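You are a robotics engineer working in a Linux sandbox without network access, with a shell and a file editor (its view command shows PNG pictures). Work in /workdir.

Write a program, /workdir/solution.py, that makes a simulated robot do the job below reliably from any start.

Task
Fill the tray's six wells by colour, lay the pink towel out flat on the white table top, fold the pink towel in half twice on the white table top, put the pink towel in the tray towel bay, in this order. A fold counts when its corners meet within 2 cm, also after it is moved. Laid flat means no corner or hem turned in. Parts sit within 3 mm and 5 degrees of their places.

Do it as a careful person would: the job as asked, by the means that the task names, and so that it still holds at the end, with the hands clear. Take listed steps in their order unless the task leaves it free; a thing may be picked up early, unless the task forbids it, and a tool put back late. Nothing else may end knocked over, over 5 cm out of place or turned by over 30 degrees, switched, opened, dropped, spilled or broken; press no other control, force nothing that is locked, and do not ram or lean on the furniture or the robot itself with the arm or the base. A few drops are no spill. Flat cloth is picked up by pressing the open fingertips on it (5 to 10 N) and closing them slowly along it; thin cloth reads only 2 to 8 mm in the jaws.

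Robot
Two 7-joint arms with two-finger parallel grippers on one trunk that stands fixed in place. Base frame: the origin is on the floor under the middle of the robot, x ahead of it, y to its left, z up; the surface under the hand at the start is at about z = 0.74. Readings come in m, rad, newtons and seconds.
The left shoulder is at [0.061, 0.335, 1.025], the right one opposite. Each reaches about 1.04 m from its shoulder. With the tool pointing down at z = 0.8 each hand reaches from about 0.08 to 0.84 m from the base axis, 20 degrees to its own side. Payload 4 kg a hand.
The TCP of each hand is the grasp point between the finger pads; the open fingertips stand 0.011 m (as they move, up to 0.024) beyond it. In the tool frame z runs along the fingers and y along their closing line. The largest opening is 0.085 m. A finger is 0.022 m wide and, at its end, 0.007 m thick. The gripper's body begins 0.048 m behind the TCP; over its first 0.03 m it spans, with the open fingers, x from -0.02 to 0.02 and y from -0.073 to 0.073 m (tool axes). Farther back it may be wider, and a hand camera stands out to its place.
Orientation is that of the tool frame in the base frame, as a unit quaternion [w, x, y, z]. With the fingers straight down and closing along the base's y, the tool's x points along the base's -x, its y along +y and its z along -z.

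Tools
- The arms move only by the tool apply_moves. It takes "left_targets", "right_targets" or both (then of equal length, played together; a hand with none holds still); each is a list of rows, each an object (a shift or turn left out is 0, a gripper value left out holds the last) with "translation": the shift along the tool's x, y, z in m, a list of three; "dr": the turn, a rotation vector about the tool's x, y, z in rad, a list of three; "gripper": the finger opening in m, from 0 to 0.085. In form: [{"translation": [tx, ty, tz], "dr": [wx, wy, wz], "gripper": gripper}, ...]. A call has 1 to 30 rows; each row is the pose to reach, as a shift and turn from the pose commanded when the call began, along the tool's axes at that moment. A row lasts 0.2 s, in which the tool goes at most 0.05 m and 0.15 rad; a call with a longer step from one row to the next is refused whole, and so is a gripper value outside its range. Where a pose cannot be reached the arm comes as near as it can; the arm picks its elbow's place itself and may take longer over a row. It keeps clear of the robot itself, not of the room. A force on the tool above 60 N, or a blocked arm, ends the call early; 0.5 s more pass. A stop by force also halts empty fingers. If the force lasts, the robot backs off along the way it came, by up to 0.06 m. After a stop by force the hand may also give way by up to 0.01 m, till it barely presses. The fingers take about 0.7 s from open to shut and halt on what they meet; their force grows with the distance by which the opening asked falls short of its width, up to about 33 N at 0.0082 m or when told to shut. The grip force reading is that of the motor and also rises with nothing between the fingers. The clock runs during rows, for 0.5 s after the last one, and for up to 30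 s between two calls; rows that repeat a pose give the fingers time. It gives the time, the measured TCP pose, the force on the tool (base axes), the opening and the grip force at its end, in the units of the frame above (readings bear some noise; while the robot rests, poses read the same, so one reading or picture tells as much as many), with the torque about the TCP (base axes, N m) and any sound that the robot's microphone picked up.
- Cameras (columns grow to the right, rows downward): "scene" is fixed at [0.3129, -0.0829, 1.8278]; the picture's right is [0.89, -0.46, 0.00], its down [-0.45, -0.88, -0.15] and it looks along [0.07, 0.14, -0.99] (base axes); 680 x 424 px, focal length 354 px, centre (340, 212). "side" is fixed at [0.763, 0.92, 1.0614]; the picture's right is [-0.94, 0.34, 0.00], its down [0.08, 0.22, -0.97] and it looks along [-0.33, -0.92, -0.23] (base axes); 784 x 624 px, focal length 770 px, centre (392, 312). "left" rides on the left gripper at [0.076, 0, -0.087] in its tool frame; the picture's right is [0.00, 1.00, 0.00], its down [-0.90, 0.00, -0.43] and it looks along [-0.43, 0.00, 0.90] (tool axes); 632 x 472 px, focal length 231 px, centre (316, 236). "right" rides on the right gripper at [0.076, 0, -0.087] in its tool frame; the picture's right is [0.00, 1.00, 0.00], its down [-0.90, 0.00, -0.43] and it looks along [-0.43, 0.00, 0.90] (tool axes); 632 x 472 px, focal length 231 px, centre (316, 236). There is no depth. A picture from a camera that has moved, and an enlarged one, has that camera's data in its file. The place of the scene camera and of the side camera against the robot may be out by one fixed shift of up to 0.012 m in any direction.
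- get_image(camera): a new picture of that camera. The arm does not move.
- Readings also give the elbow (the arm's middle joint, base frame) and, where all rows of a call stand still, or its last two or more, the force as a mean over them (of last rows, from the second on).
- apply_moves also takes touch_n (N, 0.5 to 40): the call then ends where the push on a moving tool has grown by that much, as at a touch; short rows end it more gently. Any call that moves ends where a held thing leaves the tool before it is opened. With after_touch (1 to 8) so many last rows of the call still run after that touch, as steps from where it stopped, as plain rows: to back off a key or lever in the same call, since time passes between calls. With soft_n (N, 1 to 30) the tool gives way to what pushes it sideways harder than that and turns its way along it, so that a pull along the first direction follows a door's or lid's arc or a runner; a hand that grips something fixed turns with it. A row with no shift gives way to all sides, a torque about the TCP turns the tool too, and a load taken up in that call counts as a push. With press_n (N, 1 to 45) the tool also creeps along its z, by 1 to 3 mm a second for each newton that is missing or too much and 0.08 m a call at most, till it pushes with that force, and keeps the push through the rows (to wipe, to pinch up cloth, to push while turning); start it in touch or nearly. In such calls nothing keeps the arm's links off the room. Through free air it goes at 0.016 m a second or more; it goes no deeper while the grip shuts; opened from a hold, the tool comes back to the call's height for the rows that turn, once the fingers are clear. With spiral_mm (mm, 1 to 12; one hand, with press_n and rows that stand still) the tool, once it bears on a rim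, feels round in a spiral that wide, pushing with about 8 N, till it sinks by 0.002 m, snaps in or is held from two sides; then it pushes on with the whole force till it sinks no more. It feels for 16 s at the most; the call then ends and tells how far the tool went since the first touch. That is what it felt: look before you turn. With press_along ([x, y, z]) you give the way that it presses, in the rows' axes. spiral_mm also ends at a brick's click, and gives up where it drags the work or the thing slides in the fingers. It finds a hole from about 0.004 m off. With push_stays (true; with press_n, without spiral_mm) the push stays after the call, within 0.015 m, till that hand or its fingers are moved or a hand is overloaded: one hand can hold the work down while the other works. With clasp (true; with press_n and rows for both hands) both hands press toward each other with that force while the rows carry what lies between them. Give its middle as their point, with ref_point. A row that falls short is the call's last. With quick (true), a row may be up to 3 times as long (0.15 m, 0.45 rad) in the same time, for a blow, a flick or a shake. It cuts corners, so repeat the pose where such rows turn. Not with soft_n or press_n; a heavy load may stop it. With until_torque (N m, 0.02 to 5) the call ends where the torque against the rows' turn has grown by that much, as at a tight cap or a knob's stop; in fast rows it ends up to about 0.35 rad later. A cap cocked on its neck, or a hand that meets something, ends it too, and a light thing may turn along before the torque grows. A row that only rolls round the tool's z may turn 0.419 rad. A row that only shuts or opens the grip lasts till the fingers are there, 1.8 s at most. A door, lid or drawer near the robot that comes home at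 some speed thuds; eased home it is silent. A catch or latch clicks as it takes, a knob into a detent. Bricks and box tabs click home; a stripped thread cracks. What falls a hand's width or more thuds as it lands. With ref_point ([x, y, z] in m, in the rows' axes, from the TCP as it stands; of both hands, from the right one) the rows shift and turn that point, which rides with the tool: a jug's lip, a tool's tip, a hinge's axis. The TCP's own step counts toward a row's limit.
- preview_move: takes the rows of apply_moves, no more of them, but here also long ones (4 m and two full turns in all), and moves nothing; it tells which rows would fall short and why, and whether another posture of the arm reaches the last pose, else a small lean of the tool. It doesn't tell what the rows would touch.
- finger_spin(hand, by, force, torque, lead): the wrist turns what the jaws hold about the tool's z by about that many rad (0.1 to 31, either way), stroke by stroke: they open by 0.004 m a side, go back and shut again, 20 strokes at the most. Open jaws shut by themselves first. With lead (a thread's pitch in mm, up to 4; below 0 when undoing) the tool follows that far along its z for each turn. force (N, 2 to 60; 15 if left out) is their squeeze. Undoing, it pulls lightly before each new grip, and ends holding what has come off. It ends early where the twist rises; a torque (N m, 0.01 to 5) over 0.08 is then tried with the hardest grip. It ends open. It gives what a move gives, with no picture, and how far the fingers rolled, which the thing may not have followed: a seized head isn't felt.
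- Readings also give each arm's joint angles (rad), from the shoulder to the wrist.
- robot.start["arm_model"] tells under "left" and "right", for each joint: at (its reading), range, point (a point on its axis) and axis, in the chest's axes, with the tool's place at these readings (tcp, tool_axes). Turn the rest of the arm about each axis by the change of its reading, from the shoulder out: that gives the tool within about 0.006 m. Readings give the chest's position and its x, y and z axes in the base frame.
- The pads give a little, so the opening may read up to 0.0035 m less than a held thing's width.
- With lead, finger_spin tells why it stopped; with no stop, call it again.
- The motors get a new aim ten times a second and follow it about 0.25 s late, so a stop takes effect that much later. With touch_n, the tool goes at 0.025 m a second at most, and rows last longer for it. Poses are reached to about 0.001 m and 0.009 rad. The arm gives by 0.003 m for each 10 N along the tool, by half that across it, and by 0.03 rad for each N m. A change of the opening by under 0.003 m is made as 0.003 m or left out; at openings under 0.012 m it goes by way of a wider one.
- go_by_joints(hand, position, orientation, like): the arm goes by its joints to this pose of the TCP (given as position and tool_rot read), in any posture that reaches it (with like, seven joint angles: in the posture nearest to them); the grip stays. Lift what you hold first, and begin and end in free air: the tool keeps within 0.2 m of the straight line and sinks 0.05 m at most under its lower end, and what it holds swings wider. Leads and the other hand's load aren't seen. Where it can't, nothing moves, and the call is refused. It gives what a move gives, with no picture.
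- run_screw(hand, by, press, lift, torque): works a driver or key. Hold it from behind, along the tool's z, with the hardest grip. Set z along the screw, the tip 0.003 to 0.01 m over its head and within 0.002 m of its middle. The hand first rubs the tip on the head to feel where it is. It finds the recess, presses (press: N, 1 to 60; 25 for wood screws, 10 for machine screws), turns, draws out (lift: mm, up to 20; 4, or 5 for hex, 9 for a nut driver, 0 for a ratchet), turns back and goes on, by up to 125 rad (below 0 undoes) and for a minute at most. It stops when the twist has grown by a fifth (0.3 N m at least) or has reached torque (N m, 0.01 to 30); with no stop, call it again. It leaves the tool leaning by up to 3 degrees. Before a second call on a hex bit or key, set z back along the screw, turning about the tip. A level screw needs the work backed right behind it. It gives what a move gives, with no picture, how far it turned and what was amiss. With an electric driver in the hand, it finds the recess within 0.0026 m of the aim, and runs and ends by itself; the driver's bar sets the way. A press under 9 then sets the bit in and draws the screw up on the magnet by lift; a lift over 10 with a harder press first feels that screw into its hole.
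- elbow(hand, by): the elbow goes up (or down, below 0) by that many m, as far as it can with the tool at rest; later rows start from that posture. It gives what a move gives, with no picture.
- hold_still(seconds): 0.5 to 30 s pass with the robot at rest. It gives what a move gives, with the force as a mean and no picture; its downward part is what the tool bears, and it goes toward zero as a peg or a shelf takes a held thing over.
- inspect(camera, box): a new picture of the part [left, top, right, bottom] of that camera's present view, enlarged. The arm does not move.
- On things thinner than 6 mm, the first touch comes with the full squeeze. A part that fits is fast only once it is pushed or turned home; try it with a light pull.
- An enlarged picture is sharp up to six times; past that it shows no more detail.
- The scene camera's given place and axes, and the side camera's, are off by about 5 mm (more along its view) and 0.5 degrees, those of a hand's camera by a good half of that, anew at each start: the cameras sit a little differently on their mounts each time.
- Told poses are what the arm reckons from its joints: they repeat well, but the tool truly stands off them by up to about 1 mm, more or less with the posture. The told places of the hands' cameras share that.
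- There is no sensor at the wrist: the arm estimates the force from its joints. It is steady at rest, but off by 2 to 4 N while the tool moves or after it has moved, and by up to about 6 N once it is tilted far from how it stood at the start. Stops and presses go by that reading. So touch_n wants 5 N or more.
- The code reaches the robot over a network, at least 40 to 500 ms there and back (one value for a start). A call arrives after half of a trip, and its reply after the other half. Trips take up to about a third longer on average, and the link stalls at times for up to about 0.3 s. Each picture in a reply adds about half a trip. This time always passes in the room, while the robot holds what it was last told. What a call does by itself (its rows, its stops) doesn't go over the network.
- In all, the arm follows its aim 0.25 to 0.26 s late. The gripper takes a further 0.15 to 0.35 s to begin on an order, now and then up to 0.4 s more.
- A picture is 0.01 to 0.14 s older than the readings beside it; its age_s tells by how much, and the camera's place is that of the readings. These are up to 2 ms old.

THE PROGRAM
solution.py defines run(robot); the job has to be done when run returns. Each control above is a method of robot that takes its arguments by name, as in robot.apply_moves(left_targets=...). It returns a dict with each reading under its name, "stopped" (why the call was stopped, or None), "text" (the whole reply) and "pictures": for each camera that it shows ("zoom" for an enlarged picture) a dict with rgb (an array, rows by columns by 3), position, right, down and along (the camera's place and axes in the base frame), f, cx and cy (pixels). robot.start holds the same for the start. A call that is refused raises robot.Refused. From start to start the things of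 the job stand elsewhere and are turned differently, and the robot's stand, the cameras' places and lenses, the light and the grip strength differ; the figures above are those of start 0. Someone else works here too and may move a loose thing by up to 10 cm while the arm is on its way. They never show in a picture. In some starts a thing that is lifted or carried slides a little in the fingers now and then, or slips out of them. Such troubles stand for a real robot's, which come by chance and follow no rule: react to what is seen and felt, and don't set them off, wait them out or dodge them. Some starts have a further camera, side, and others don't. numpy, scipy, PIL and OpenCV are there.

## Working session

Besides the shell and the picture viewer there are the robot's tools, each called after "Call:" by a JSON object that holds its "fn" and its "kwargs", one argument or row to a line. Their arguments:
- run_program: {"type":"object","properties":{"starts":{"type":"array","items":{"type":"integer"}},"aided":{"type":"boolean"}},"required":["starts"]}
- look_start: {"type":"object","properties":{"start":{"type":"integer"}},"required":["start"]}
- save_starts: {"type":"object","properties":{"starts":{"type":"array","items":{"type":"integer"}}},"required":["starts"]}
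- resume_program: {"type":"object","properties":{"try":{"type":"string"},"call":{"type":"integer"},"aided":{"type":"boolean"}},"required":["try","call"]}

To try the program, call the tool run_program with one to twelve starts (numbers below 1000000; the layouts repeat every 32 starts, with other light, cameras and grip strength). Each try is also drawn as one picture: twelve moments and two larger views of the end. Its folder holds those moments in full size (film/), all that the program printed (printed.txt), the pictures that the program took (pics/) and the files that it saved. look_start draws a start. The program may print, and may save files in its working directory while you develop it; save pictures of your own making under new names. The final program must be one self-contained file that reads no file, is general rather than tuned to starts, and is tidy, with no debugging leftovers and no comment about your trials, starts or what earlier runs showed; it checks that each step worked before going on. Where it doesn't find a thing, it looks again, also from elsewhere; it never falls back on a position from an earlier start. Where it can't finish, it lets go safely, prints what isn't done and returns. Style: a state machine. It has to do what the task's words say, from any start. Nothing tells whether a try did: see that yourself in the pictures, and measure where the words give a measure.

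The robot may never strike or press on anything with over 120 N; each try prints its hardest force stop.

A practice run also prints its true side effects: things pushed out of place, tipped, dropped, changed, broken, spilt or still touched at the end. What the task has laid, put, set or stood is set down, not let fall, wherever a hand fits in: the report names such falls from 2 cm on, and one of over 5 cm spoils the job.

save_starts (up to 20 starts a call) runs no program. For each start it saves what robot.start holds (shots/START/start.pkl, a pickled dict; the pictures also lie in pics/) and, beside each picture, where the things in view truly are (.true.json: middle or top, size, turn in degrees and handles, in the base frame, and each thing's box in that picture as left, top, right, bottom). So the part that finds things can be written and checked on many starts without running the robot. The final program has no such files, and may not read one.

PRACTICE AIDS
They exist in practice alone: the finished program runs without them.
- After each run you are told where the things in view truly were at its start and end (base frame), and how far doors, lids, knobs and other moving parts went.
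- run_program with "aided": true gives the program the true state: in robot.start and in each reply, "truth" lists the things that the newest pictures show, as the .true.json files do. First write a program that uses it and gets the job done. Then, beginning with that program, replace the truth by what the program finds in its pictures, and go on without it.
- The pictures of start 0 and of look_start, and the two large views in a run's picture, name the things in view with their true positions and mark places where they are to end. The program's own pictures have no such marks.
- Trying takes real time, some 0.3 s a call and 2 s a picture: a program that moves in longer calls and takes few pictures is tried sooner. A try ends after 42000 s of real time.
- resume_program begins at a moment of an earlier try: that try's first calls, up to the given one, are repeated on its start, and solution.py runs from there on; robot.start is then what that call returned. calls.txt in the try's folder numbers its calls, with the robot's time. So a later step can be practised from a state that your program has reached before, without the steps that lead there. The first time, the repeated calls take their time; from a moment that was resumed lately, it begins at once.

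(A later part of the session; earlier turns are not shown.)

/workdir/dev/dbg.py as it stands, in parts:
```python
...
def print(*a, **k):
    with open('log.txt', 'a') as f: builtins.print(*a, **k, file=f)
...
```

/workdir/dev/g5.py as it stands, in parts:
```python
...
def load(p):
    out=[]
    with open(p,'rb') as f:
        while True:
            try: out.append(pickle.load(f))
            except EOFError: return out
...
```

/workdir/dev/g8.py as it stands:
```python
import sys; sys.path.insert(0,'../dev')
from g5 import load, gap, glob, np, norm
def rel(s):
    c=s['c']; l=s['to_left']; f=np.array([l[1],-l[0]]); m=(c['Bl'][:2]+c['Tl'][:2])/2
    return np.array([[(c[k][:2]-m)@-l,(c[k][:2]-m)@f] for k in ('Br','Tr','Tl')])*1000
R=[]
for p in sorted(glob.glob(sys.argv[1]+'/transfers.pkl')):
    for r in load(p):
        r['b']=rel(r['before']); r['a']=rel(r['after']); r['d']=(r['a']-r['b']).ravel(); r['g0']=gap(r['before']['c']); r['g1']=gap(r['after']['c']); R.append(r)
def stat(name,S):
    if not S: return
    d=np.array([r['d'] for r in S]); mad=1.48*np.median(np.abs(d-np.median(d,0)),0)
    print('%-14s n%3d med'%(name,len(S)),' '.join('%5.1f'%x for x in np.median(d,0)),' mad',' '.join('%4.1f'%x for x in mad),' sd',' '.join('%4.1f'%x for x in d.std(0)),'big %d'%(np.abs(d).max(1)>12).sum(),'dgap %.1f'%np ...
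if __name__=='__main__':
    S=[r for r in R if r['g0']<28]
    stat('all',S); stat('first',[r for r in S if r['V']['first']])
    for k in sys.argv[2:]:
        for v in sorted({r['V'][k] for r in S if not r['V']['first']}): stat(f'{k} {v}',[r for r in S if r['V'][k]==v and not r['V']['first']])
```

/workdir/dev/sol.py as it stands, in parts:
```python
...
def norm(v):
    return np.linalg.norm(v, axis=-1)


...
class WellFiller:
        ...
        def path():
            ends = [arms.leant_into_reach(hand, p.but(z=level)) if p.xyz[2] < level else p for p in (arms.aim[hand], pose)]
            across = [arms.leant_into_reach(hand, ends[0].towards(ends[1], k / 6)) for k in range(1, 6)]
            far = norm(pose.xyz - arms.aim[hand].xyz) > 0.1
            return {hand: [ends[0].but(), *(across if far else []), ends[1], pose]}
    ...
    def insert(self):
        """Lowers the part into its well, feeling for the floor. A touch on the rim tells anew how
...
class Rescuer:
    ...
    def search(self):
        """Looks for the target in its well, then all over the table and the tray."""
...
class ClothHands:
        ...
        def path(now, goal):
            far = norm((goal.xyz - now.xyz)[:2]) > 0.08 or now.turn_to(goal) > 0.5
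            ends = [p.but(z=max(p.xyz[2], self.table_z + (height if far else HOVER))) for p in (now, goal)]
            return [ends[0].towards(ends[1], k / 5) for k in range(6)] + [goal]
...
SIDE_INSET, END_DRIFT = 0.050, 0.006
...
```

```bash
cd /workdir/runs && python3 - <<'EOF'
import glob,re,collections,numpy as np
S=collections.defaultdict(list)
for p in glob.glob('097_*/log.txt')+glob.glob('101_*/log.txt')+glob.glob('078_*/log.txt')+glob.glob('076_*/log.txt'):
    st=None
    for l in open(p):
        m=re.search(r'== (.*) (\w+)$',l)
        if m: st=m.group(1)
        m=re.search(r'sits (\w+) ([\d.]+) \[(.*)\] ([\d.]+)',l)
        if m: S[m.group(1),st=='search'].append(float(m.group(2)))
for k in sorted(S): v=np.sort(S[k]); print(k,len(v),v.round(2).tolist() if k[1] else v[:9].round(2).tolist())
EOF
grep -vE "HOOK|KEEP|TELL" 101_start19/log.txt | sed -n '/== carry purple/,/== find room/p' | cut -c1-170 | head -70
```

```text
('black', False) 85 [0.63, 0.66, 0.66, 0.68, 0.68, 0.68, 0.69, 0.7, 0.72]
('black', True) 21 [0.05, 0.05, 0.07, 0.07, 0.07, 0.08, 0.08, 0.1, 0.1, 0.11, 0.11, 0.12, 0.12, 0.12, 0.12, 0.12, 0.13, 0.13, 0.13, 0.13, 0.13]
('blue', False) 85 [0.31, 0.33, 0.37, 0.42, 0.42, 0.47, 0.48, 0.48, 0.48]
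('blue', True) 6 [0.09, 0.09, 0.17, 0.2, 0.22, 0.24]
('green', False) 90 [0.26, 0.27, 0.29, 0.32, 0.39, 0.46, 0.75, 0.76, 0.78]
('green', True) 12 [0.22, 0.25, 0.25, 0.27, 0.28, 0.29, 0.31, 0.31, 0.31, 0.32, 0.8, 0.95]
('orange', False) 85 [0.74, 0.76, 0.77, 0.77, 0.77, 0.78, 0.78, 0.78, 0.78]
('orange', True) 11 [0.12, 0.14, 0.15, 0.16, 0.17, 0.17, 0.18, 0.18, 0.19, 0.2, 0.2]
('purple', False) 85 [0.19, 0.26, 0.27, 0.27, 0.27, 0.28, 0.28, 0.28, 0.29]
('purple', True) 73 [0.05, 0.06, 0.06, 0.06, 0.06, 0.06, 0.07, 0.07, 0.08, 0.08, 0.08, 0.08, 0.08, 0.08, 0.08, 0.08, 0.08, 0.08, 0.08, 0.08, 0.09, 0.09, 0.09, 0.09, 0.11, 0.13, 0.23, 0.23, 0.24, 0.24, 0.25, 0.25, 0.25, 0.25, 0.26, 0.26, 0.26, 0.26, 0.26, 0.26, 0.26, 0.27, 0.27, 0.27, 0.27, 0.27, 0.27, 0.28, 0.28, 0.28, 0.28, 0.28, 0.28, 0.29, 0.29, 0.29, 0.29, 0.3, 0.3, 0.31, 0.31, 0.31, 0.31, 0.32, 0.32, 0.32, 0.33, 0.33, 0.33, 0.34, 0.37, 0.62, 0.64]
('red', False) 85 [0.56, 0.57, 0.59, 0.61, 0.63, 0.63, 0.64, 0.64, 0.64]
('red', True) 7 [0.1, 0.1, 0.13, 0.13, 0.14, 0.15, 0.15]
[ 336.9] == carry purple
[ 340.9] held purple [0.4083 2.8993 0.0425] share 0.3846 tilt 2.6381 err [-1.2 -3.2  0.7] TILT 5
[ 340.9] == insert purple
[ 345.6] rise 0.0006 stopped in row 2 (left hand): the force on the tool changed  err [-0.1 -3.   0.5] TILT 3
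[ 345.6] == carry purple
[ 347.2] held purple [-1.7752  1.0912 -0.011 ] share 0.425 tilt 0.6832 err [-1.  -2.1  0.1] TILT 3
[ 347.2] == insert purple
[ 352.1] rise -0.6741 stopped in row 2 (left hand): the force on the tool changed  err [-0.5 -2.3 -0.2] TILT 3
[ 352.1] == carry purple
[ 353.6] held purple [-1.789   0.8237 -0.0364] share 0.425 tilt 0.7214 err [-1.7 -2.5 -0.4] TILT 3
[ 353.6] == insert purple
[ 358.4] rise -0.8053 stopped in row 2 (left hand): the force on the tool changed  err [-0.  -2.4 -0.3] TILT 2
[ 358.4] == carry purple
[ 359.9] held purple [-0.4226 -0.4342 -0.0311] share 0.3846 tilt 0.6798 err [ 0.5 -2.8  1.8] TILT 2
[ 359.9] == insert purple
[ 364.6] rise 1.1751 stopped in row 2 (left hand): the force on the tool changed  err [ 2.4 -2.7  1.7] TILT 4
insert: the purple part does not go into its well
[ 364.6] == set down purple
[ 364.6] set [ 0.458  -0.0293  0.8443] -3.1335 [ 0.1777 -0.0486]
[ 372.2] set at [-1.1977 -0.1315 -0.4191] err [ 2.5 -3.4 -0.9] TILT 4
[ 375.1] == search purple
[ 400.1] sits purple 0.0759 [-0.8288 -0.5511 -0.0327] 5.1613
[ 400.1] likely [ 0.5338 -0.0982  0.752 ] 0.4325
[ 415.3] anyhow 0.8836
[ 415.3] astray [ 0.4512 -0.0367  0.7463] 88.3791 err [-0.9 -1.  -0.2] TILT 88
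[ 415.3] == pick up purple
[ 415.3] pick 3.0254 [ 0.4921 -0.0679  0.7685] -3.7938 [-0.2722  0.2079] slant 68.7549
[ 426.1] grip 0.0 16.5
[ 426.1] == set down purple
[ 426.1] set [ 0.4717 -0.0286  0.7833] -6.1483 [-0.  0.]
   STOP 275 stopped in row 3 (left hand): the held thing left the tool; the commanded pose is now the measured one
set down: a move was stopped: stopped in row 3 (left hand): the held thing left the tool; the commanded pose is now the measured one
[ 427.5] == set down purple
[ 429.9] == search purple
[ 455.2] sits purple 0.0833 [ 0.1193  0.0199 -0.032 ] 0.3241
[ 455.2] likely [ 0.5303 -0.0903  0.752 ] 0.4344
[ 470.2] anyhow 0.8116
[ 470.2] astray [ 0.447  -0.0333  0.7462] 88.3553 err [-1.  -1.6 -0.2] TILT 88
[ 470.2] == pick up purple
[ 470.2] pick 2.8846 [ 0.4898 -0.0618  0.7685] -3.7286 [-0.2848  0.1895] slant 68.7549
[ 481.1] grip 0.0 15.9
[ 481.1] == set down purple
[ 481.1] set [ 0.4496 -0.0512  0.783 ] -1.6328 [-0.  0.]
[ 490.5] set at [ -0.3314  -0.3086 -12.4845] err [ 0.9 -1.4  5.2] TILT 87
[ 493.2] == search purple
[ 518.5] sits purple 0.0833 [ 0.03    1.0716 -0.1578] 5.2439
[ 518.5] likely [0.4503 0.0056 0.752 ] 0.4405
[ 532.8] anyhow 0.8644
[ 532.8] astray [ 0.4456 -0.0966  0.7454] 87.9826 err [ 0.1 -1.3 -0.6] TILT 88
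[ 532.8] == pick up purple
[ 532.8] pick 1.3527 [ 0.4494 -0.0351  0.7664] -1.6331 [-0.0458 -0.7342] slant 45.8366
[ 544.6] grip 0.0 16.1
[ 544.6] == set down purple
[ 544.6] set [ 0.4339 -0.0302  0.8023] -3.7278 [ 0.6651 -0.4451]
   SOUND 344 ['heard: thud, thud']
   STOP 344 stopped in row 20 (left hand): the held thing left the tool; the commanded pose is now the measured one
set down: a move was stopped: stopped in row 20 (left hand): the held thing left the tool; the commanded pose is now the measured one
[ 550.6] == set down purple
[ 553.5] == search purple
[ 579.1] sits purple 0.0779 [ 0.1082 -0.6585  0.1964] 5.2272
[ 579.1] likely [ 0.6708 -0.1019  0.752 ] 0.3937
[ 595.9] anyhow 0.8467
[ 595.9] astray [ 0.7712 -0.11    0.7453] 87.6879 err [-0.2 -1.1 -0.4] TILT 88
[ 595.9] == pick up purple
[ 595.9] pick 1.5401 [ 0.6966 -0.1061  0.7701] -3.1935 [ 0.7295 -0.0379] slant 45.8366
[ 607.0] grip 0.0 17.4
[ 607.0] == set down purple
[ 607.0] set [ 0.447  -0.019   0.8158] -1.3614 [ 0.1622 -0.7811]
   SOUND 378 ['heard: thud, thud']
   STOP 378 stopped in row 18 (left hand): the held thing left the tool; the commanded pose is now the measured one
```

```bash
cd /workdir/runs && grep -E "sits purple 0\.(19|2|3)" 097_*/log.txt 101_*/log.txt 078_*/log.txt 076_*/log.txt | awk -F: '{print $1}' | uniq -c; grep -E "sits green 0\.(3[5-9]|4)" 097_*/log.txt 101_*/log.txt 078_*/log.txt 076_*/log.txt;  grep -E "sits blue 0\.(2|3|4)" 097_*/log.txt 101_*/log.txt | cut -c1-100; for d in 097_* 101_*; do echo -n "$d $(grep -m1 '== find room' $d/log.txt | cut -c2-7) | "; done; echo; grep -h "sits purple" 097_*/log.txt 101_*/log.txt | awk '{gsub(/[\[\]]/," "); print $4}' | sort -n | tr '\n' ' '
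```

```text
     13 078_start68/log.txt
      2 078_start69/log.txt
     15 078_start74/log.txt
     17 078_start76/log.txt
     16 078_start78/log.txt
078_start76/log.txt:[ 742.6] sits green 0.3923 [-0.0193 -0.123   1.2716] 0.688
078_start79/log.txt:[ 692.8] sits green 0.4649 [ 0.3119 -0.0018  0.4283] 0.2723
097_start82/log.txt:[ 323.9] sits blue 0.4756 [-0.149  -0.2693 -1.2908] 0.793
101_start15/log.txt:[ 181.9] sits blue 0.3704 [-0.0535 -0.3744 -1.2728] 0.5648
101_start17/log.txt:[ 341.7] sits blue 0.3133 [ 0.4554 -0.4107  0.2698] 1.2629
101_start19/log.txt:[ 136.9] sits blue 0.219 [ 0.2357  0.1381 -0.0039] 0.5519
101_start20/log.txt:[ 172.6] sits blue 0.4943 [-0.0563 -0.2636 -2.327 ] 0.5078
101_start21/log.txt:[ 135.5] sits blue 0.2037 [-0.3328 -0.0974 -0.0486] 1.0357
101_start21/log.txt:[ 198.1] sits blue 0.2385 [-0.181  -0.1966 -0.0162] 0.4713
097_start80  174.0 | 097_start81  240.1 | 097_start82  323.9 | 097_start83  246.1 | 097_start84  213.8 | 097_start85  324.4 | 097_start86  243.6 | 097_start87  188.4 | 097_start88  170.4 | 097_start89  281.6 | 097_start90  299.0 | 097_start91  244.2 | 101_start12  221.1 | 101_start13  828.8 | 101_start14  223.2 | 101_start15  181.9 | 101_start16  418.3 | 101_start17  341.7 | 101_start18  175.8 | 101_start19  897.2 | 101_start20  172.6 | 101_start21  443.2 | 101_start22  187.4 | 101_start23  217.3 | 
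0.0759 0.0779 0.0786 0.0833 0.0833 0.0846 0.0902 0.0915 0.0942 0.1111 0.471 0.5235 0.5294 0.5374 0.5524 0.5529 0.5577 0.5699 0.5753 0.5808 0.5849 0.5849 0.5962 0.5962 0.6169 0.6296 0.6329 0.6354 0.6375 0.6491 0.6601 0.6646 0.6686 0.6818 0.6829 0.6867 0.6918 0.6937 0.7238 0.7377 0.7386 
```

```bash
cd /workdir/runs && cat > ../dev/g9.py <<'EOF'
import sys; sys.argv=['','101_*']; sys.path.insert(0,'../dev')
from g8 import *
import g5
S=[r for r in R if r['g0']<28]
if 1:
  for r in sorted(S,key=lambda r:r['ws'][1]):
    if np.abs(r['d']).max()>11 or r['ws'][1]<0.0108: V=r['V']; print('s%.0f W%.0f L%.2f d%d'%(V['side']*1000,V['W']*1000,V['lay'],V['drag']),'F' if V['first'] else ' ',*['%.1f'%(w*1000) for w in r['ws']],'before',r['b'].ravel().round().astype(int),'d',r['d'].round().astype(int),'gap %.0f %.0f'%(r['g0'],r['g1']))
  print(np.sort([r['ws'][1]*1000 for r in S]).round(1)[::4])
  print('turn',[ (k,np.round([np.mean(x),np.std(x)],1).tolist()) for k in (0.022,0.035,0.048) for x in [[np.degrees(np.arctan2(r['after']['to_left'][1],r['after']['to_left'][0])-r['home'][1]) for r in S if r['V']['side']==k and r['V']['drag']==0]]])
  def mv(r):
      l=np.array([np.cos(r['home'][1]),np.sin(r['home'][1])]); f=np.array([l[1],-l[0]]); b=r['after']['box']-r['home'][0]; c=np.array(list(r['after']['c'].values()))[:,:2].mean(0)-r['home'][0]
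      return np.array([c@l,c@f,(b@l).min(),(b@l).max(),(b@f).min(),(b@f).max(),r['after']['top']-.74])*1000
  for k in (0.022,0.035,0.048):
    for fi in (0,1):
      x=np.array([mv(r) for r in S if r['V']['side']==k and r['V']['drag']==0 and r['V']['first']==fi])
      if len(x): print(k,fi,len(x),x.mean(0).round(),x.std(0).round(1))
EOF
python3 ../dev/g9.py
```

```text
s22 W64 L1.05 d1   12.4 8.1 8.1 before [-11  12 -12  10  -3   2] d [-29  -2 -10   1  -4   0] gap 21 50
s22 W64 L0.80 d0   10.8 9.2 9.2 before [-7  3  8 -2  5  0] d [-21  -2  -8  -3  -1   3] gap 16 31
s22 W64 L1.05 d0   12.7 9.2 8.8 before [-10  16  11   5   4   0] d [ 35  -6 -15   1   4  -2] gap 24 34
s35 W72 L0.90 d0 F 14.7 9.5 9.5 before [-1  7  5 -5  7 -1] d [-24  -1  -9   2  -4  -1] gap 14 29
s35 W64 L1.05 d0   14.0 9.5 9.5 before [-7  5 -5 13  7  0] d [ -5 -17  -3  -4  -1  -5] gap 18 22
s48 W64 L1.05 d1   15.2 9.6 8.8 before [ 5 -4 -5  5  3 -2] d [-13   4   7  -8   0  -1] gap 13 11
s22 W64 L0.80 d0   12.1 9.6 8.7 before [-5 21  8  9  7  2] d [-14   5  -3  -5  -1  -1] gap 23 35
s48 W64 L1.05 d1   12.7 9.9 9.6 before [ -9  -6 -10  17  -1  -1] d [-3 -3 -5 -5  1 -1] gap 23 22
s22 W64 L1.05 d0   16.8 10.0 10.0 before [ -1 -14  -7   1   2  -1] d [-16  10  -3   3  -3   1] gap 17 18
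s35 W64 L0.80 d1   12.0 10.0 9.6 before [-6 10  3  7  8 -3] d [-20   1   2   1   0  -1] gap 19 37
s48 W64 L0.80 d1   11.2 10.0 9.6 before [-9  4  0  1  9 -2] d [-27  15 -10   5   0  -1] gap 19 49
s48 W74 L0.80 d1   16.4 10.0 10.0 before [-16   3  -7   8   0   0] d [-6 -4  1 -1  1 -2] gap 16 23
s22 W64 L1.05 d1   11.2 10.0 9.2 before [-13   1   4  -8   1   0] d [ 6  3 -9  6 -2 -1] gap 20 9
s48 W64 L0.80 d1   16.4 10.1 10.1 before [-6  8  6 -3  4 -5] d [-8 -4 -2  2 -3  3] gap 16 19
s35 W64 L0.80 d1   14.4 10.4 10.0 before [  9 -15  -5   4   2  -1] d [-7  2 -1  0  1  1] gap 23 18
s22 W64 L0.80 d1   12.7 10.4 10.4 before [-3 12  8  6  3 -4] d [-11   3  -4   4   2   2] gap 18 26
s48 W64 L0.80 d1   17.7 10.5 10.9 before [-6 11  2  8  4  0] d [-5 -3 -5  1 -2  0] gap 15 16
s48 W74 L1.05 d1   12.7 10.5 10.0 before [-13  -3 -12   1  -1   1] d [-6  9  1 -3 -1 -2] gap 14 21
s48 W64 L0.80 d1   12.7 10.7 10.5 before [-19   6 -11  -2  -2  -2] d [ 25 -38 -20   3   0   1] gap 21 50
s35 W64 L1.05 d0   15.2 10.8 10.0 before [-8  9  5  5  7 -5] d [  8  -8 -12   2  -7   5] gap 21 11
s48 W74 L0.80 d0   14.4 10.8 10.8 before [-15 -11  -1   0   5  -7] d [-12   6  -9   7  -3  -1] gap 21 31
s48 W74 L0.80 d1   16.4 11.2 11.2 before [ -8  -4 -17  10  -1   1] d [ -3 -12  -6   0   1  -1] gap 22 30
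s22 W64 L0.80 d0   13.3 11.5 10.9 before [-12   7  -4   9   3   1] d [ -1 -12  -1  -5  -2   0] gap 16 15
s22 W64 L1.05 d1   15.6 11.6 10.8 before [-14   1 -15   8  -2   2] d [-9 17 -5  4  1  0] gap 20 31
s35 W72 L0.90 d0 F 16.0 12.0 11.6 before [-6  5  4 -6  7  0] d [ 11 -13  -2   4  -2  -2] gap 14 14
s35 W64 L0.80 d1   12.7 12.0 11.2 before [-18   9   4   3   3   0] d [-12   1  -5   2  -2   0] gap 23 33
s48 W74 L1.05 d1   14.0 12.0 11.5 before [11 -2 -6 12  3  1] d [-15   6   3  -5  -2  -1] gap 22 8
s48 W74 L0.80 d1   13.7 12.3 11.6 before [-14  15   4  10   5  -2] d [-42   2   0   1   4  -1] gap 26 68
s35 W72 L0.90 d0 F 19.2 12.4 12.0 before [-6 15  1  7  8 -2] d [ -8   2 -12   6  -2   0] gap 21 27
s35 W72 L0.90 d0 F 18.0 12.5 12.0 before [-6 10  2  7  6  2] d [ 17 -12  -8   5  -2  -1] gap 14 22
s35 W72 L0.90 d0 F 17.0 12.7 12.4 before [-3  8  2  7  9 -4] d [ 10  -6 -14   7  -2   0] gap 20 26
s48 W74 L1.05 d0   15.2 12.7 12.4 before [ -2  -5 -10  15   1  -1] d [-16   7  -4  -1  -1  -1] gap 22 21
s48 W74 L0.80 d0   18.4 12.8 12.0 before [ 3 -4 -9  7  1 -2] d [-13  -2  -6   2   2   1] gap 16 20
s22 W74 L1.05 d0   17.6 13.2 12.4 before [-8  1  2 -3  3 -3] d [  4 -11  -8   8  -2   1] gap 11 16
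s48 W74 L1.05 d0   16.8 13.5 12.0 before [-24   8   0   5   1   2] d [-29   2 -10   6  -3   0] gap 26 57
s35 W64 L1.05 d0   17.9 13.7 13.7 before [-14   4   5   0   1  -3] d [-26   4  -2   4   0   1] gap 19 42
s35 W74 L1.05 d1   19.2 14.9 12.0 before [-10  -6 -15   9   3  -1] d [-13   8   7  -2  -1  -2] gap 20 25
s35 W74 L0.80 d1   21.5 16.0 16.0 before [-12 -12  -8  10   6  -5] d [  7  20  13 -10   3   1] gap 22 19
[ 8.1  9.5 10.  10.  10.5 10.8 11.2 11.2 11.6 12.  12.  12.  12.1 12.3
 12.4 12.4 12.5 12.7 12.7 12.8 13.2 13.3 13.6 13.7 13.9 14.4 14.9 16. ]
turn [(0.022, [-6.0, 6.7]), (0.035, [-10.3, 3.9]), (0.048, [-2.1, 6.3])]
0.022 0 18 [  -1.   -6.   -7.  163. -132.   36.   47.] [ 9.3  6.9  9.6  7.4 11.5  5.8  6.8]
0.035 0 11 [  -2.   -5.   -7.  162. -139.   33.   42.] [6.9 2.5 7.1 9.7 9.7 5.6 6. ]
0.035 1 19 [ -10.  -12.  -15.  167. -152.   26.   41.] [3.7 3.1 5.  5.6 3.8 2.8 2.8]
0.048 0 18 [  -2.   -1.  -10.  158. -143.   22.   40.] [5.  6.2 6.6 8.8 8.5 8.4 3.7]
```

```bash
cd /workdir/runs && cat > ../dev/g10.py <<'EOF'
import sys; sys.argv=['','101_*']; sys.path.insert(0,'../dev')
from g8 import *
import g5
F=[r for r in R if r['V']['first']]
def place(r):
    l=np.array([np.cos(r['home'][1]),np.sin(r['home'][1])]); f=np.array([l[1],-l[0]]); end=r['home'][0]-r['V']['side']*f
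    b=r['after']['box']; t=r['after']['to_left']; c=np.array(list(r['after']['c'].values()))[:,:2].mean(0)-end
    return [np.degrees(np.arctan2(t[1],t[0])-r['home'][1]),(b.mean(0)-end)@l*1000,(b.mean(0)-end)@f*1000,np.ptp(b@t)*1000,np.ptp(b@[t[1],-t[0]])*1000,c@l*1000,c@f*1000]
x=np.array([place(r) for r in F]); print('turn, centre along, far, length, width, corner',x.mean(0).round(1),x.std(0).round(1)); print(np.sort(x[:,0]).round())
X0=np.array([r['b'] for r in F]); X1=[]
for p in glob.glob('097_*/transfers.pkl'):
    for r in load(p):
        if r['variant']['first']: X1.append(rel(dict(c=r['before']['c'],to_left=r['to_left'])))
X1=np.array(X1); print('101',X0.mean(0).ravel().round(1),X0.std(0).ravel().round(1)); print('097',X1.mean(0).ravel().round(1),X1.std(0).ravel().round(1))
mean=(X0.mean(0)+X1.mean(0))/2; noise=np.vstack([X0-X0.mean(0),X1-X1.mean(0)])
D=[r for r in R if r['V']['first']]*2+[r for r in R if not r['V']['first'] and r['V']['W']>.07 and r['b'][0,0]>-11 and r['g0']<24]
print(len(D)); d=np.array([r['d'].reshape(3,2) for r in D]); w=np.array([r['ws'][1] for r in D])
rng=np.random.default_rng(0); N=20000
def four(x): return np.concatenate([x,-x[:,2:3]],1)
def G(c,vis=None):
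    m=norm(c[:,:,None]-c[:,None],axis=-1)
    if vis is not None: m=m*(vis[:,:,None]&vis[:,None])
    return m.max((1,2))
def run(sa,sf,lim,lim2,pro=3,skew=0):
    x=mean+noise[rng.integers(len(noise),size=N)]+rng.normal(0,1,(N,3,2)); x[:,:2]+=[sa,sf]; x[:,0,0]+=skew/2; x[:,1,0]-=skew/2; x[:,2,0]+=skew/2
    ok=G(four(x)+rng.normal(0,1.3,(N,4,2)))<lim
    k=rng.integers(len(d),size=N); y=four(x+d[k]+rng.normal(0,1.2,(N,3,2)))
    vis=np.ones((N,4),bool)
    for i in (0,1): vis[:,i]=np.all([(y[:,i]-y[:,j]).max(1)>pro for j in range(i+1,4)],0)
    acc=ok&(w[k]>0.0103)&(G(y+rng.normal(0,1.0,(N,4,2)),vis)<lim2)
    c=y; mirror=np.max([norm(c[:,i]-c[:,j],axis=1) for i,j in((0,1),(2,3),(0,3),(1,2))],0)
    return ok.mean(),acc.sum()/ok.sum(),(G(y)[acc]>20).mean(),(mirror[acc]>20).mean()
for lim,lim2,pro in((17,18.5,3),(17,18.5,9),(19,18.5,3)):
  print('lim',lim,lim2,'protrusion',pro)
  for sa in(-1,2,5):
    print(' sa',sa,' | '.join('sf%2d ok%.2f acc%.2f bad%.3f/%.3f'%(sf,*run(sa,sf,lim,lim2,pro)) for sf in(-3,0,3)))
for skew in(-3,0,3): print('skew',skew,np.round(run(2,0,17,18.5,3,skew),3))
EOF
python3 ../dev/g10.py
```

```text
turn, centre along, far, length, width, corner [-12.   78.7 -30.8 156.  155.4  -9.5  23.1] [3.1 4.  1.9 8.7 2.8 3.7 3.1]
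[-16. -16. -16. -15. -15. -14. -14. -13. -13. -13. -12. -11. -10. -10.
 -10.  -9.  -8.  -8.  -5.]
101 [-4.3  8.4  3.2  2.8  7.2 -0.7] [2.1 4.  2.1 4.8 1.2 2.9]
097 [-3.3 -3.3  4.  -6.   6.4  1.3] [2.4 5.1 2.1 4.7 1.3 1.9]
65
lim 17 18.5 protrusion 3
 sa -1 sf-3 ok0.60 acc0.77 bad0.140/0.067 | sf 0 ok0.62 acc0.75 bad0.112/0.054 | sf 3 ok0.57 acc0.70 bad0.080/0.033
 sa 2 sf-3 ok0.58 acc0.75 bad0.088/0.050 | sf 0 ok0.61 acc0.72 bad0.071/0.038 | sf 3 ok0.59 acc0.69 bad0.057/0.028
 sa 5 sf-3 ok0.43 acc0.70 bad0.061/0.041 | sf 0 ok0.46 acc0.67 bad0.049/0.028 | sf 3 ok0.43 acc0.63 bad0.040/0.022
lim 17 18.5 protrusion 9
 sa -1 sf-3 ok0.61 acc0.87 bad0.215/0.129 | sf 0 ok0.62 acc0.85 bad0.192/0.118 | sf 3 ok0.58 acc0.82 bad0.175/0.100
 sa 2 sf-3 ok0.58 acc0.85 bad0.159/0.108 | sf 0 ok0.61 acc0.83 bad0.152/0.102 | sf 3 ok0.59 acc0.79 bad0.136/0.084
 sa 5 sf-3 ok0.43 acc0.81 bad0.142/0.101 | sf 0 ok0.46 acc0.79 bad0.126/0.080 | sf 3 ok0.43 acc0.75 bad0.127/0.074
lim 19 18.5 protrusion 3
 sa -1 sf-3 ok0.82 acc0.74 bad0.150/0.072 | sf 0 ok0.82 acc0.71 bad0.118/0.053 | sf 3 ok0.76 acc0.65 bad0.095/0.037
 sa 2 sf-3 ok0.79 acc0.72 bad0.105/0.062 | sf 0 ok0.83 acc0.69 bad0.077/0.043 | sf 3 ok0.81 acc0.64 bad0.058/0.028
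 sa 5 sf-3 ok0.65 acc0.66 bad0.073/0.046 | sf 0 ok0.71 acc0.63 bad0.053/0.031 | sf 3 ok0.70 acc0.59 bad0.043/0.024
skew -3 [0.718 0.747 0.084 0.049]
skew 0 [0.612 0.708 0.072 0.039]
skew 3 [0.383 0.663 0.063 0.035]
```

```bash
cd /workdir/dev
cat t28.py; sed -n '/^class View/,/^class Eyes/p' src/20_vision.py
```

```text
from off import *
# corner close-ups: run:k,k,k
ims=[]
for a in sys.argv[2:]:
    run,ks=a.split(':')
    for k in ks.split(','):
        f=glob.glob('../runs/%s/k%02d_corner.pkl'%(run,int(k)))
        if not f: continue
        d=load(f[0]); v=d['views'][0]; S=int(sys.argv[1]); z=0.74+d['layers']*LAYER
        off=grid((-0.055,)*2,(0.035,)*2,0.09/S)[:S,:S]
        rgb=v.sample(v.raw.astype(np.float32),v.project(at_height(d['guess']+off@d['outward'],z)))[...,::-1]
        im=np.ascontiguousarray(np.clip(rgb*200/v.white[::-1],0,255).astype(np.uint8))
        def px(xy): q=(d['outward']@(np.asarray(xy)[:2]-d['guess'])+0.055)*S/0.09; return int(q[1]),int(q[0])
        for i,c in enumerate(layer_corners(v,d['guess'],d['outward'],z,d['reach'])): cv2.circle(im,px(c),6,(0,255,255) if i==0 else (255,0,0),1)
        t=d['truth'].get('pink towel')
        if t:
            for n,i in d['ids'].items():
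                c=np.array(t['own_corners'][i]); p=px(v.on_level(v.project(c),z)); cv2.circle(im,p,2,(0,160,0),-1); cv2.putText(im,n+'%d'%(c[2]*1000-740),(p[0]+3,p[1]),0,.35,(0,90,0),1)
        cv2.putText(im,'%s/%s %s %d'%(run.split('start')[1],k,d['hand'],d['layers']),(3,12),0,.4,(0,0,0),1); ims.append(im)
n=max(1,1500//int(sys.argv[1])); sheet([ims[i:i+n] for i in range(0,len(ims),n)])
class View:
    """One picture with its camera. mount is the camera's own small shift and turn."""

    def __init__(self, picture, white, mount=np.zeros(6)):
        self.rgb = cv2.GaussianBlur(picture["rgb"].astype(np.float32), (0, 0), 0.8)
        self.height, self.width = self.rgb.shape[:2]
        self.f = picture["f"]
        self.centre = np.array([picture["cx"], picture["cy"]], float)
        self.told_place = np.array(picture["position"], float)
        self.told_axes = np.array([picture["right"], picture["down"], picture["along"]], float).T
        self.white = white
        self.hidden = np.zeros((self.height, self.width), np.uint8)
        self.remount(mount)

    def remount(self, mount):
        self.place = self.told_place + self.told_axes @ mount[:3]
        self.axes = self.told_axes @ turn_about(mount[3:])

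    def project(self, points):
        local = (points - self.place) @ self.axes
        return self.centre + self.f * local[..., :2] / np.maximum(local[..., 2:], 1e-3)

    def rays(self, pixels):
        return at_height((pixels - self.centre) / self.f, 1.0) @ self.axes.T

    def on_level(self, pixels, z):
        rays = self.rays(pixels)
        return self.place + rays * (z - self.place[2]) / np.minimum(rays[..., 2:], -1e-3)

    def sample(self, image, pixels, outside=0.0):
        """Values of an image of this view at pixels (any shape that ends in 2)."""
        flat = np.clip(pixels.reshape(-1, 2) - 0.5, -9, 9999).astype(np.float32)
        flat = np.pad(flat, ((0, -len(flat) % 512), (0, 0))).reshape(-1, 512, 2)
        values = cv2.remap(image, flat, None, cv2.INTER_LINEAR, borderValue=(outside,) * 4)
        return values.reshape(-1, *image.shape[2:])[:pixels.size // 2].reshape(*pixels.shape[:-1], *image.shape[2:])

    def sees(self, pixels):
        return self.sample(self.hidden, pixels, outside=255) == 0

    def covered_by(self, pieces, margin=0):
        """The pixels that convex pieces in front of the camera take up."""
        covered = np.zeros((self.height, self.width), np.uint8)
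        for piece in pieces:
            hull = cv2.convexHull(np.clip(self.project(piece), -2e4, 2e4).astype(np.int32))
            cv2.fillConvexPoly(covered, hull, 255)
            if margin:
                cv2.polylines(covered, [hull], True, 255, 2 * margin)
        return covered

    def hide(self, pieces, margin=0):
        """Marks what convex pieces take up as not to be used."""
        self.hidden |= self.covered_by(pieces, margin)

    def without(self, pieces):
        """A copy of the view in which convex pieces are hidden too."""
        view = copy.copy(self)
        view.hidden = self.hidden | self.covered_by(pieces, 2)
        return view

    def hide_hand(self, pose, opening):
        for box in hand_boxes(opening)[:-1]:
            corners = np.array(list(itertools.product(*np.maximum(box, [-1, -1, -0.09]).T)))
            points = pose.xyz + corners @ pose.rot.T
            if ((points - self.place) @ self.axes[:, 2]).min() > 0.005:
                self.hide([points], margin=round(self.f * 0.015))

    def terms(self):
        return colour_terms(self.rgb, self.white)

    def mask(self, colour):
        return (has_colour(self.terms, colour) & (self.hidden == 0)).astype(np.float32)

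    def balance(self, table_z):
        """Takes the white from the bare table, where enough of it is in view."""
        pixels = np.stack(np.meshgrid(np.arange(4, self.width, 8), np.arange(4, self.height, 8)), -1) + 0.5
        ground = self.on_level(pixels, table_z)
        rgb = self.sample(self.rgb, pixels)
        bare = self.sees(pixels) & (np.abs(ground[..., 0] - 0.58) < 0.3) & (np.abs(ground[..., 1]) < 0.45)
        if self.white is None:
            pale = bare & (rgb.max(-1) < 1.45 * rgb.min(-1))
            pale = rgb[pale] if pale.sum() > 50 else rgb.reshape(-1, 3)
            redness = np.log((pale[:, 0] + 2) / (pale[:, 1] + 2))
            self.white = np.median(pale[redness < np.percentile(redness, 15) + 0.1], 0)
        _, saturation, brightness = colour_terms(rgb, self.white)
        bare &= (saturation < 0.15) & (brightness > -0.6)
        if bare.mean() > 0.12:
            self.white = np.median(rgb[bare], 0)

    def edges(self, colour, pixels, normals, reach):
        """Looks along the outward normals for the edge at which the colour ends. Returns how
        far from the pixels that is, whether an edge was found, and whether one could be."""
        half = max(2, round(self.f / 200))
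        steps = np.arange(-reach - half - 1, reach + half + 2)
        line = pixels[:, None] + steps[:, None] * normals[:, None]
        aside = left_of(normals)[:, None] * half / 4
        rgb = sum(self.sample(self.rgb, line + k * aside) for k in range(-2, 3)) / 5
        seen = self.sees(line)
        coloured = np.cumsum(has_colour(colour_terms(rgb, self.white), colour, pale=True), 1)
        slope = norm(np.gradient(rgb, axis=1))
        at = np.arange(half + 1, len(steps) - half - 1)
        inside = (coloured[:, at - 1] - coloured[:, at - half - 1]) / half
        outside = (coloured[:, at + half + 1] - coloured[:, at + 1]) / half
        peak = (slope[:, at] >= slope[:, at - 1]) & (slope[:, at] > slope[:, at + 1]) & seen[:, at]
        quality = peak * slope[:, at] / (slope[:, at] + 4) * inside * (1 - 0.6 * outside)
        best = (quality * np.exp(-(steps[at] / reach) ** 2)).argmax(1)
        rows = np.arange(len(pixels))
        before, top, after = (slope[rows, at[best] + k] for k in (-1, 0, 1))
        offset = steps[at[best]] + 0.5 * (after - before) / np.maximum(2 * top - before - after, 1e-6)
        return offset, quality[rows, best] > 0.17, seen[:, len(steps) // 2]


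class Eyes:
```

```bash
cd /workdir/dev && cat off.py | head -30; python3 - <<'EOF'
import glob,pickle
out=[]
for p in sorted(glob.glob('../runs/09[57]_*/k*_corner.pkl')+glob.glob('../runs/101_*/k*_corner.pkl')+glob.glob('../runs/078_*/k*_corner.pkl')):
    d=pickle.load(open(p,'rb'))
    if d['layers']>=3: out.append((p,d['layers']>3))
pickle.dump(out,open('/tmp/packets.pkl','wb'))
print(len(out),[p.split('runs/')[1][:16] for p,b in out if b])
EOF
```

```text
import pickle, glob, sys
import sol
from sol import *
sol.note = lambda *a: None
def view_of(p):
    v = View(p, p['white']); v.raw = p['rgb']; v.hidden = np.unpackbits(p['hidden'])[:v.height * v.width].reshape(v.height, v.width) * np.uint8(255); return v
def load(f):
    d = pickle.load(open(f, 'rb')); d['views'] = [view_of(p) for p in d['views']]; return d
def draw(d, r=None, size=420, label=''):
    r = r or Relief(d['views'], d['low'], d['high'], 0.74)
    places = grid(r.middle - 0.25, r.middle + 0.25, 0.5 / size)[:size, :size]
    v = d['views'][0]
    rgb = v.sample(v.rgb, v.project(at_height(places, 0.746)))[..., ::-1]
    rgb = np.clip(rgb * 190 / v.white[::-1], 0, 255).astype(np.uint8)
    col = cv2.applyColorMap(np.clip(r.value(r.height, places) / 0.045 * 255, 0, 255).astype(np.uint8), cv2.COLORMAP_TURBO)
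    col[~r.value(r.covered, places)] = 255
    rgb, col = (np.ascontiguousarray(x[::-1, ::-1]) for x in (rgb, col))
    def px(xy): q = (r.middle + 0.25 - np.asarray(xy)[:2]) * size / 0.5; return int(q[1]), int(q[0])
    for p in r.outline[r.is_hem]: cv2.circle(rgb, px(p), 1, (255, 0, 0), -1)
    for c in r.corners: cv2.circle(rgb, px(c.xy), 7, (0, 255, 255), 2)
    pairs = r.hem_pairs()
    if pairs: cv2.line(rgb, px(pairs[0][0].xy), px(pairs[0][1].xy), (0, 0, 0), 2)
    t = d['truth'].get('pink towel')
    if t:
        for k, c in enumerate(t['own_corners']):
            for im in (rgb, col): cv2.circle(im, px(c), 3, (0, 160, 0), -1)
        label += ' %d%%' % (100 * t['lies_open'])
    cv2.putText(rgb, label + (' FLAT' if r.lies_flat(0) else ''), (4, 14), 0, .5, (0, 0, 0), 1)
    return rgb, col
def sheet(rows, out='/workdir/dev/m1.png'):
124 ['078_start68/k131', '078_start68/k183', '078_start68/k276', '078_start69/k126', '078_start69/k158', '078_start70/k18_', '078_start71/k61_', '078_start72/k38_', '078_start73/k21_', '078_start74/k138', '078_start74/k175', '078_start74/k39_', '078_start75/k23_', '078_start76/k183', '078_start76/k20_', '078_start77/k103', '078_start77/k141', '078_start78/k171', '078_start78/k221', '078_start79/k158', '078_start79/k21_', '095_start70/k04_', '095_start70/k27_', '095_start70/k32_', '095_start70/k37_', '095_start70/k41_', '097_start80/k53_', '097_start83/k70_', '097_start84/k61_', '097_start86/k64_', '097_start87/k45_', '097_start90/k110']
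```

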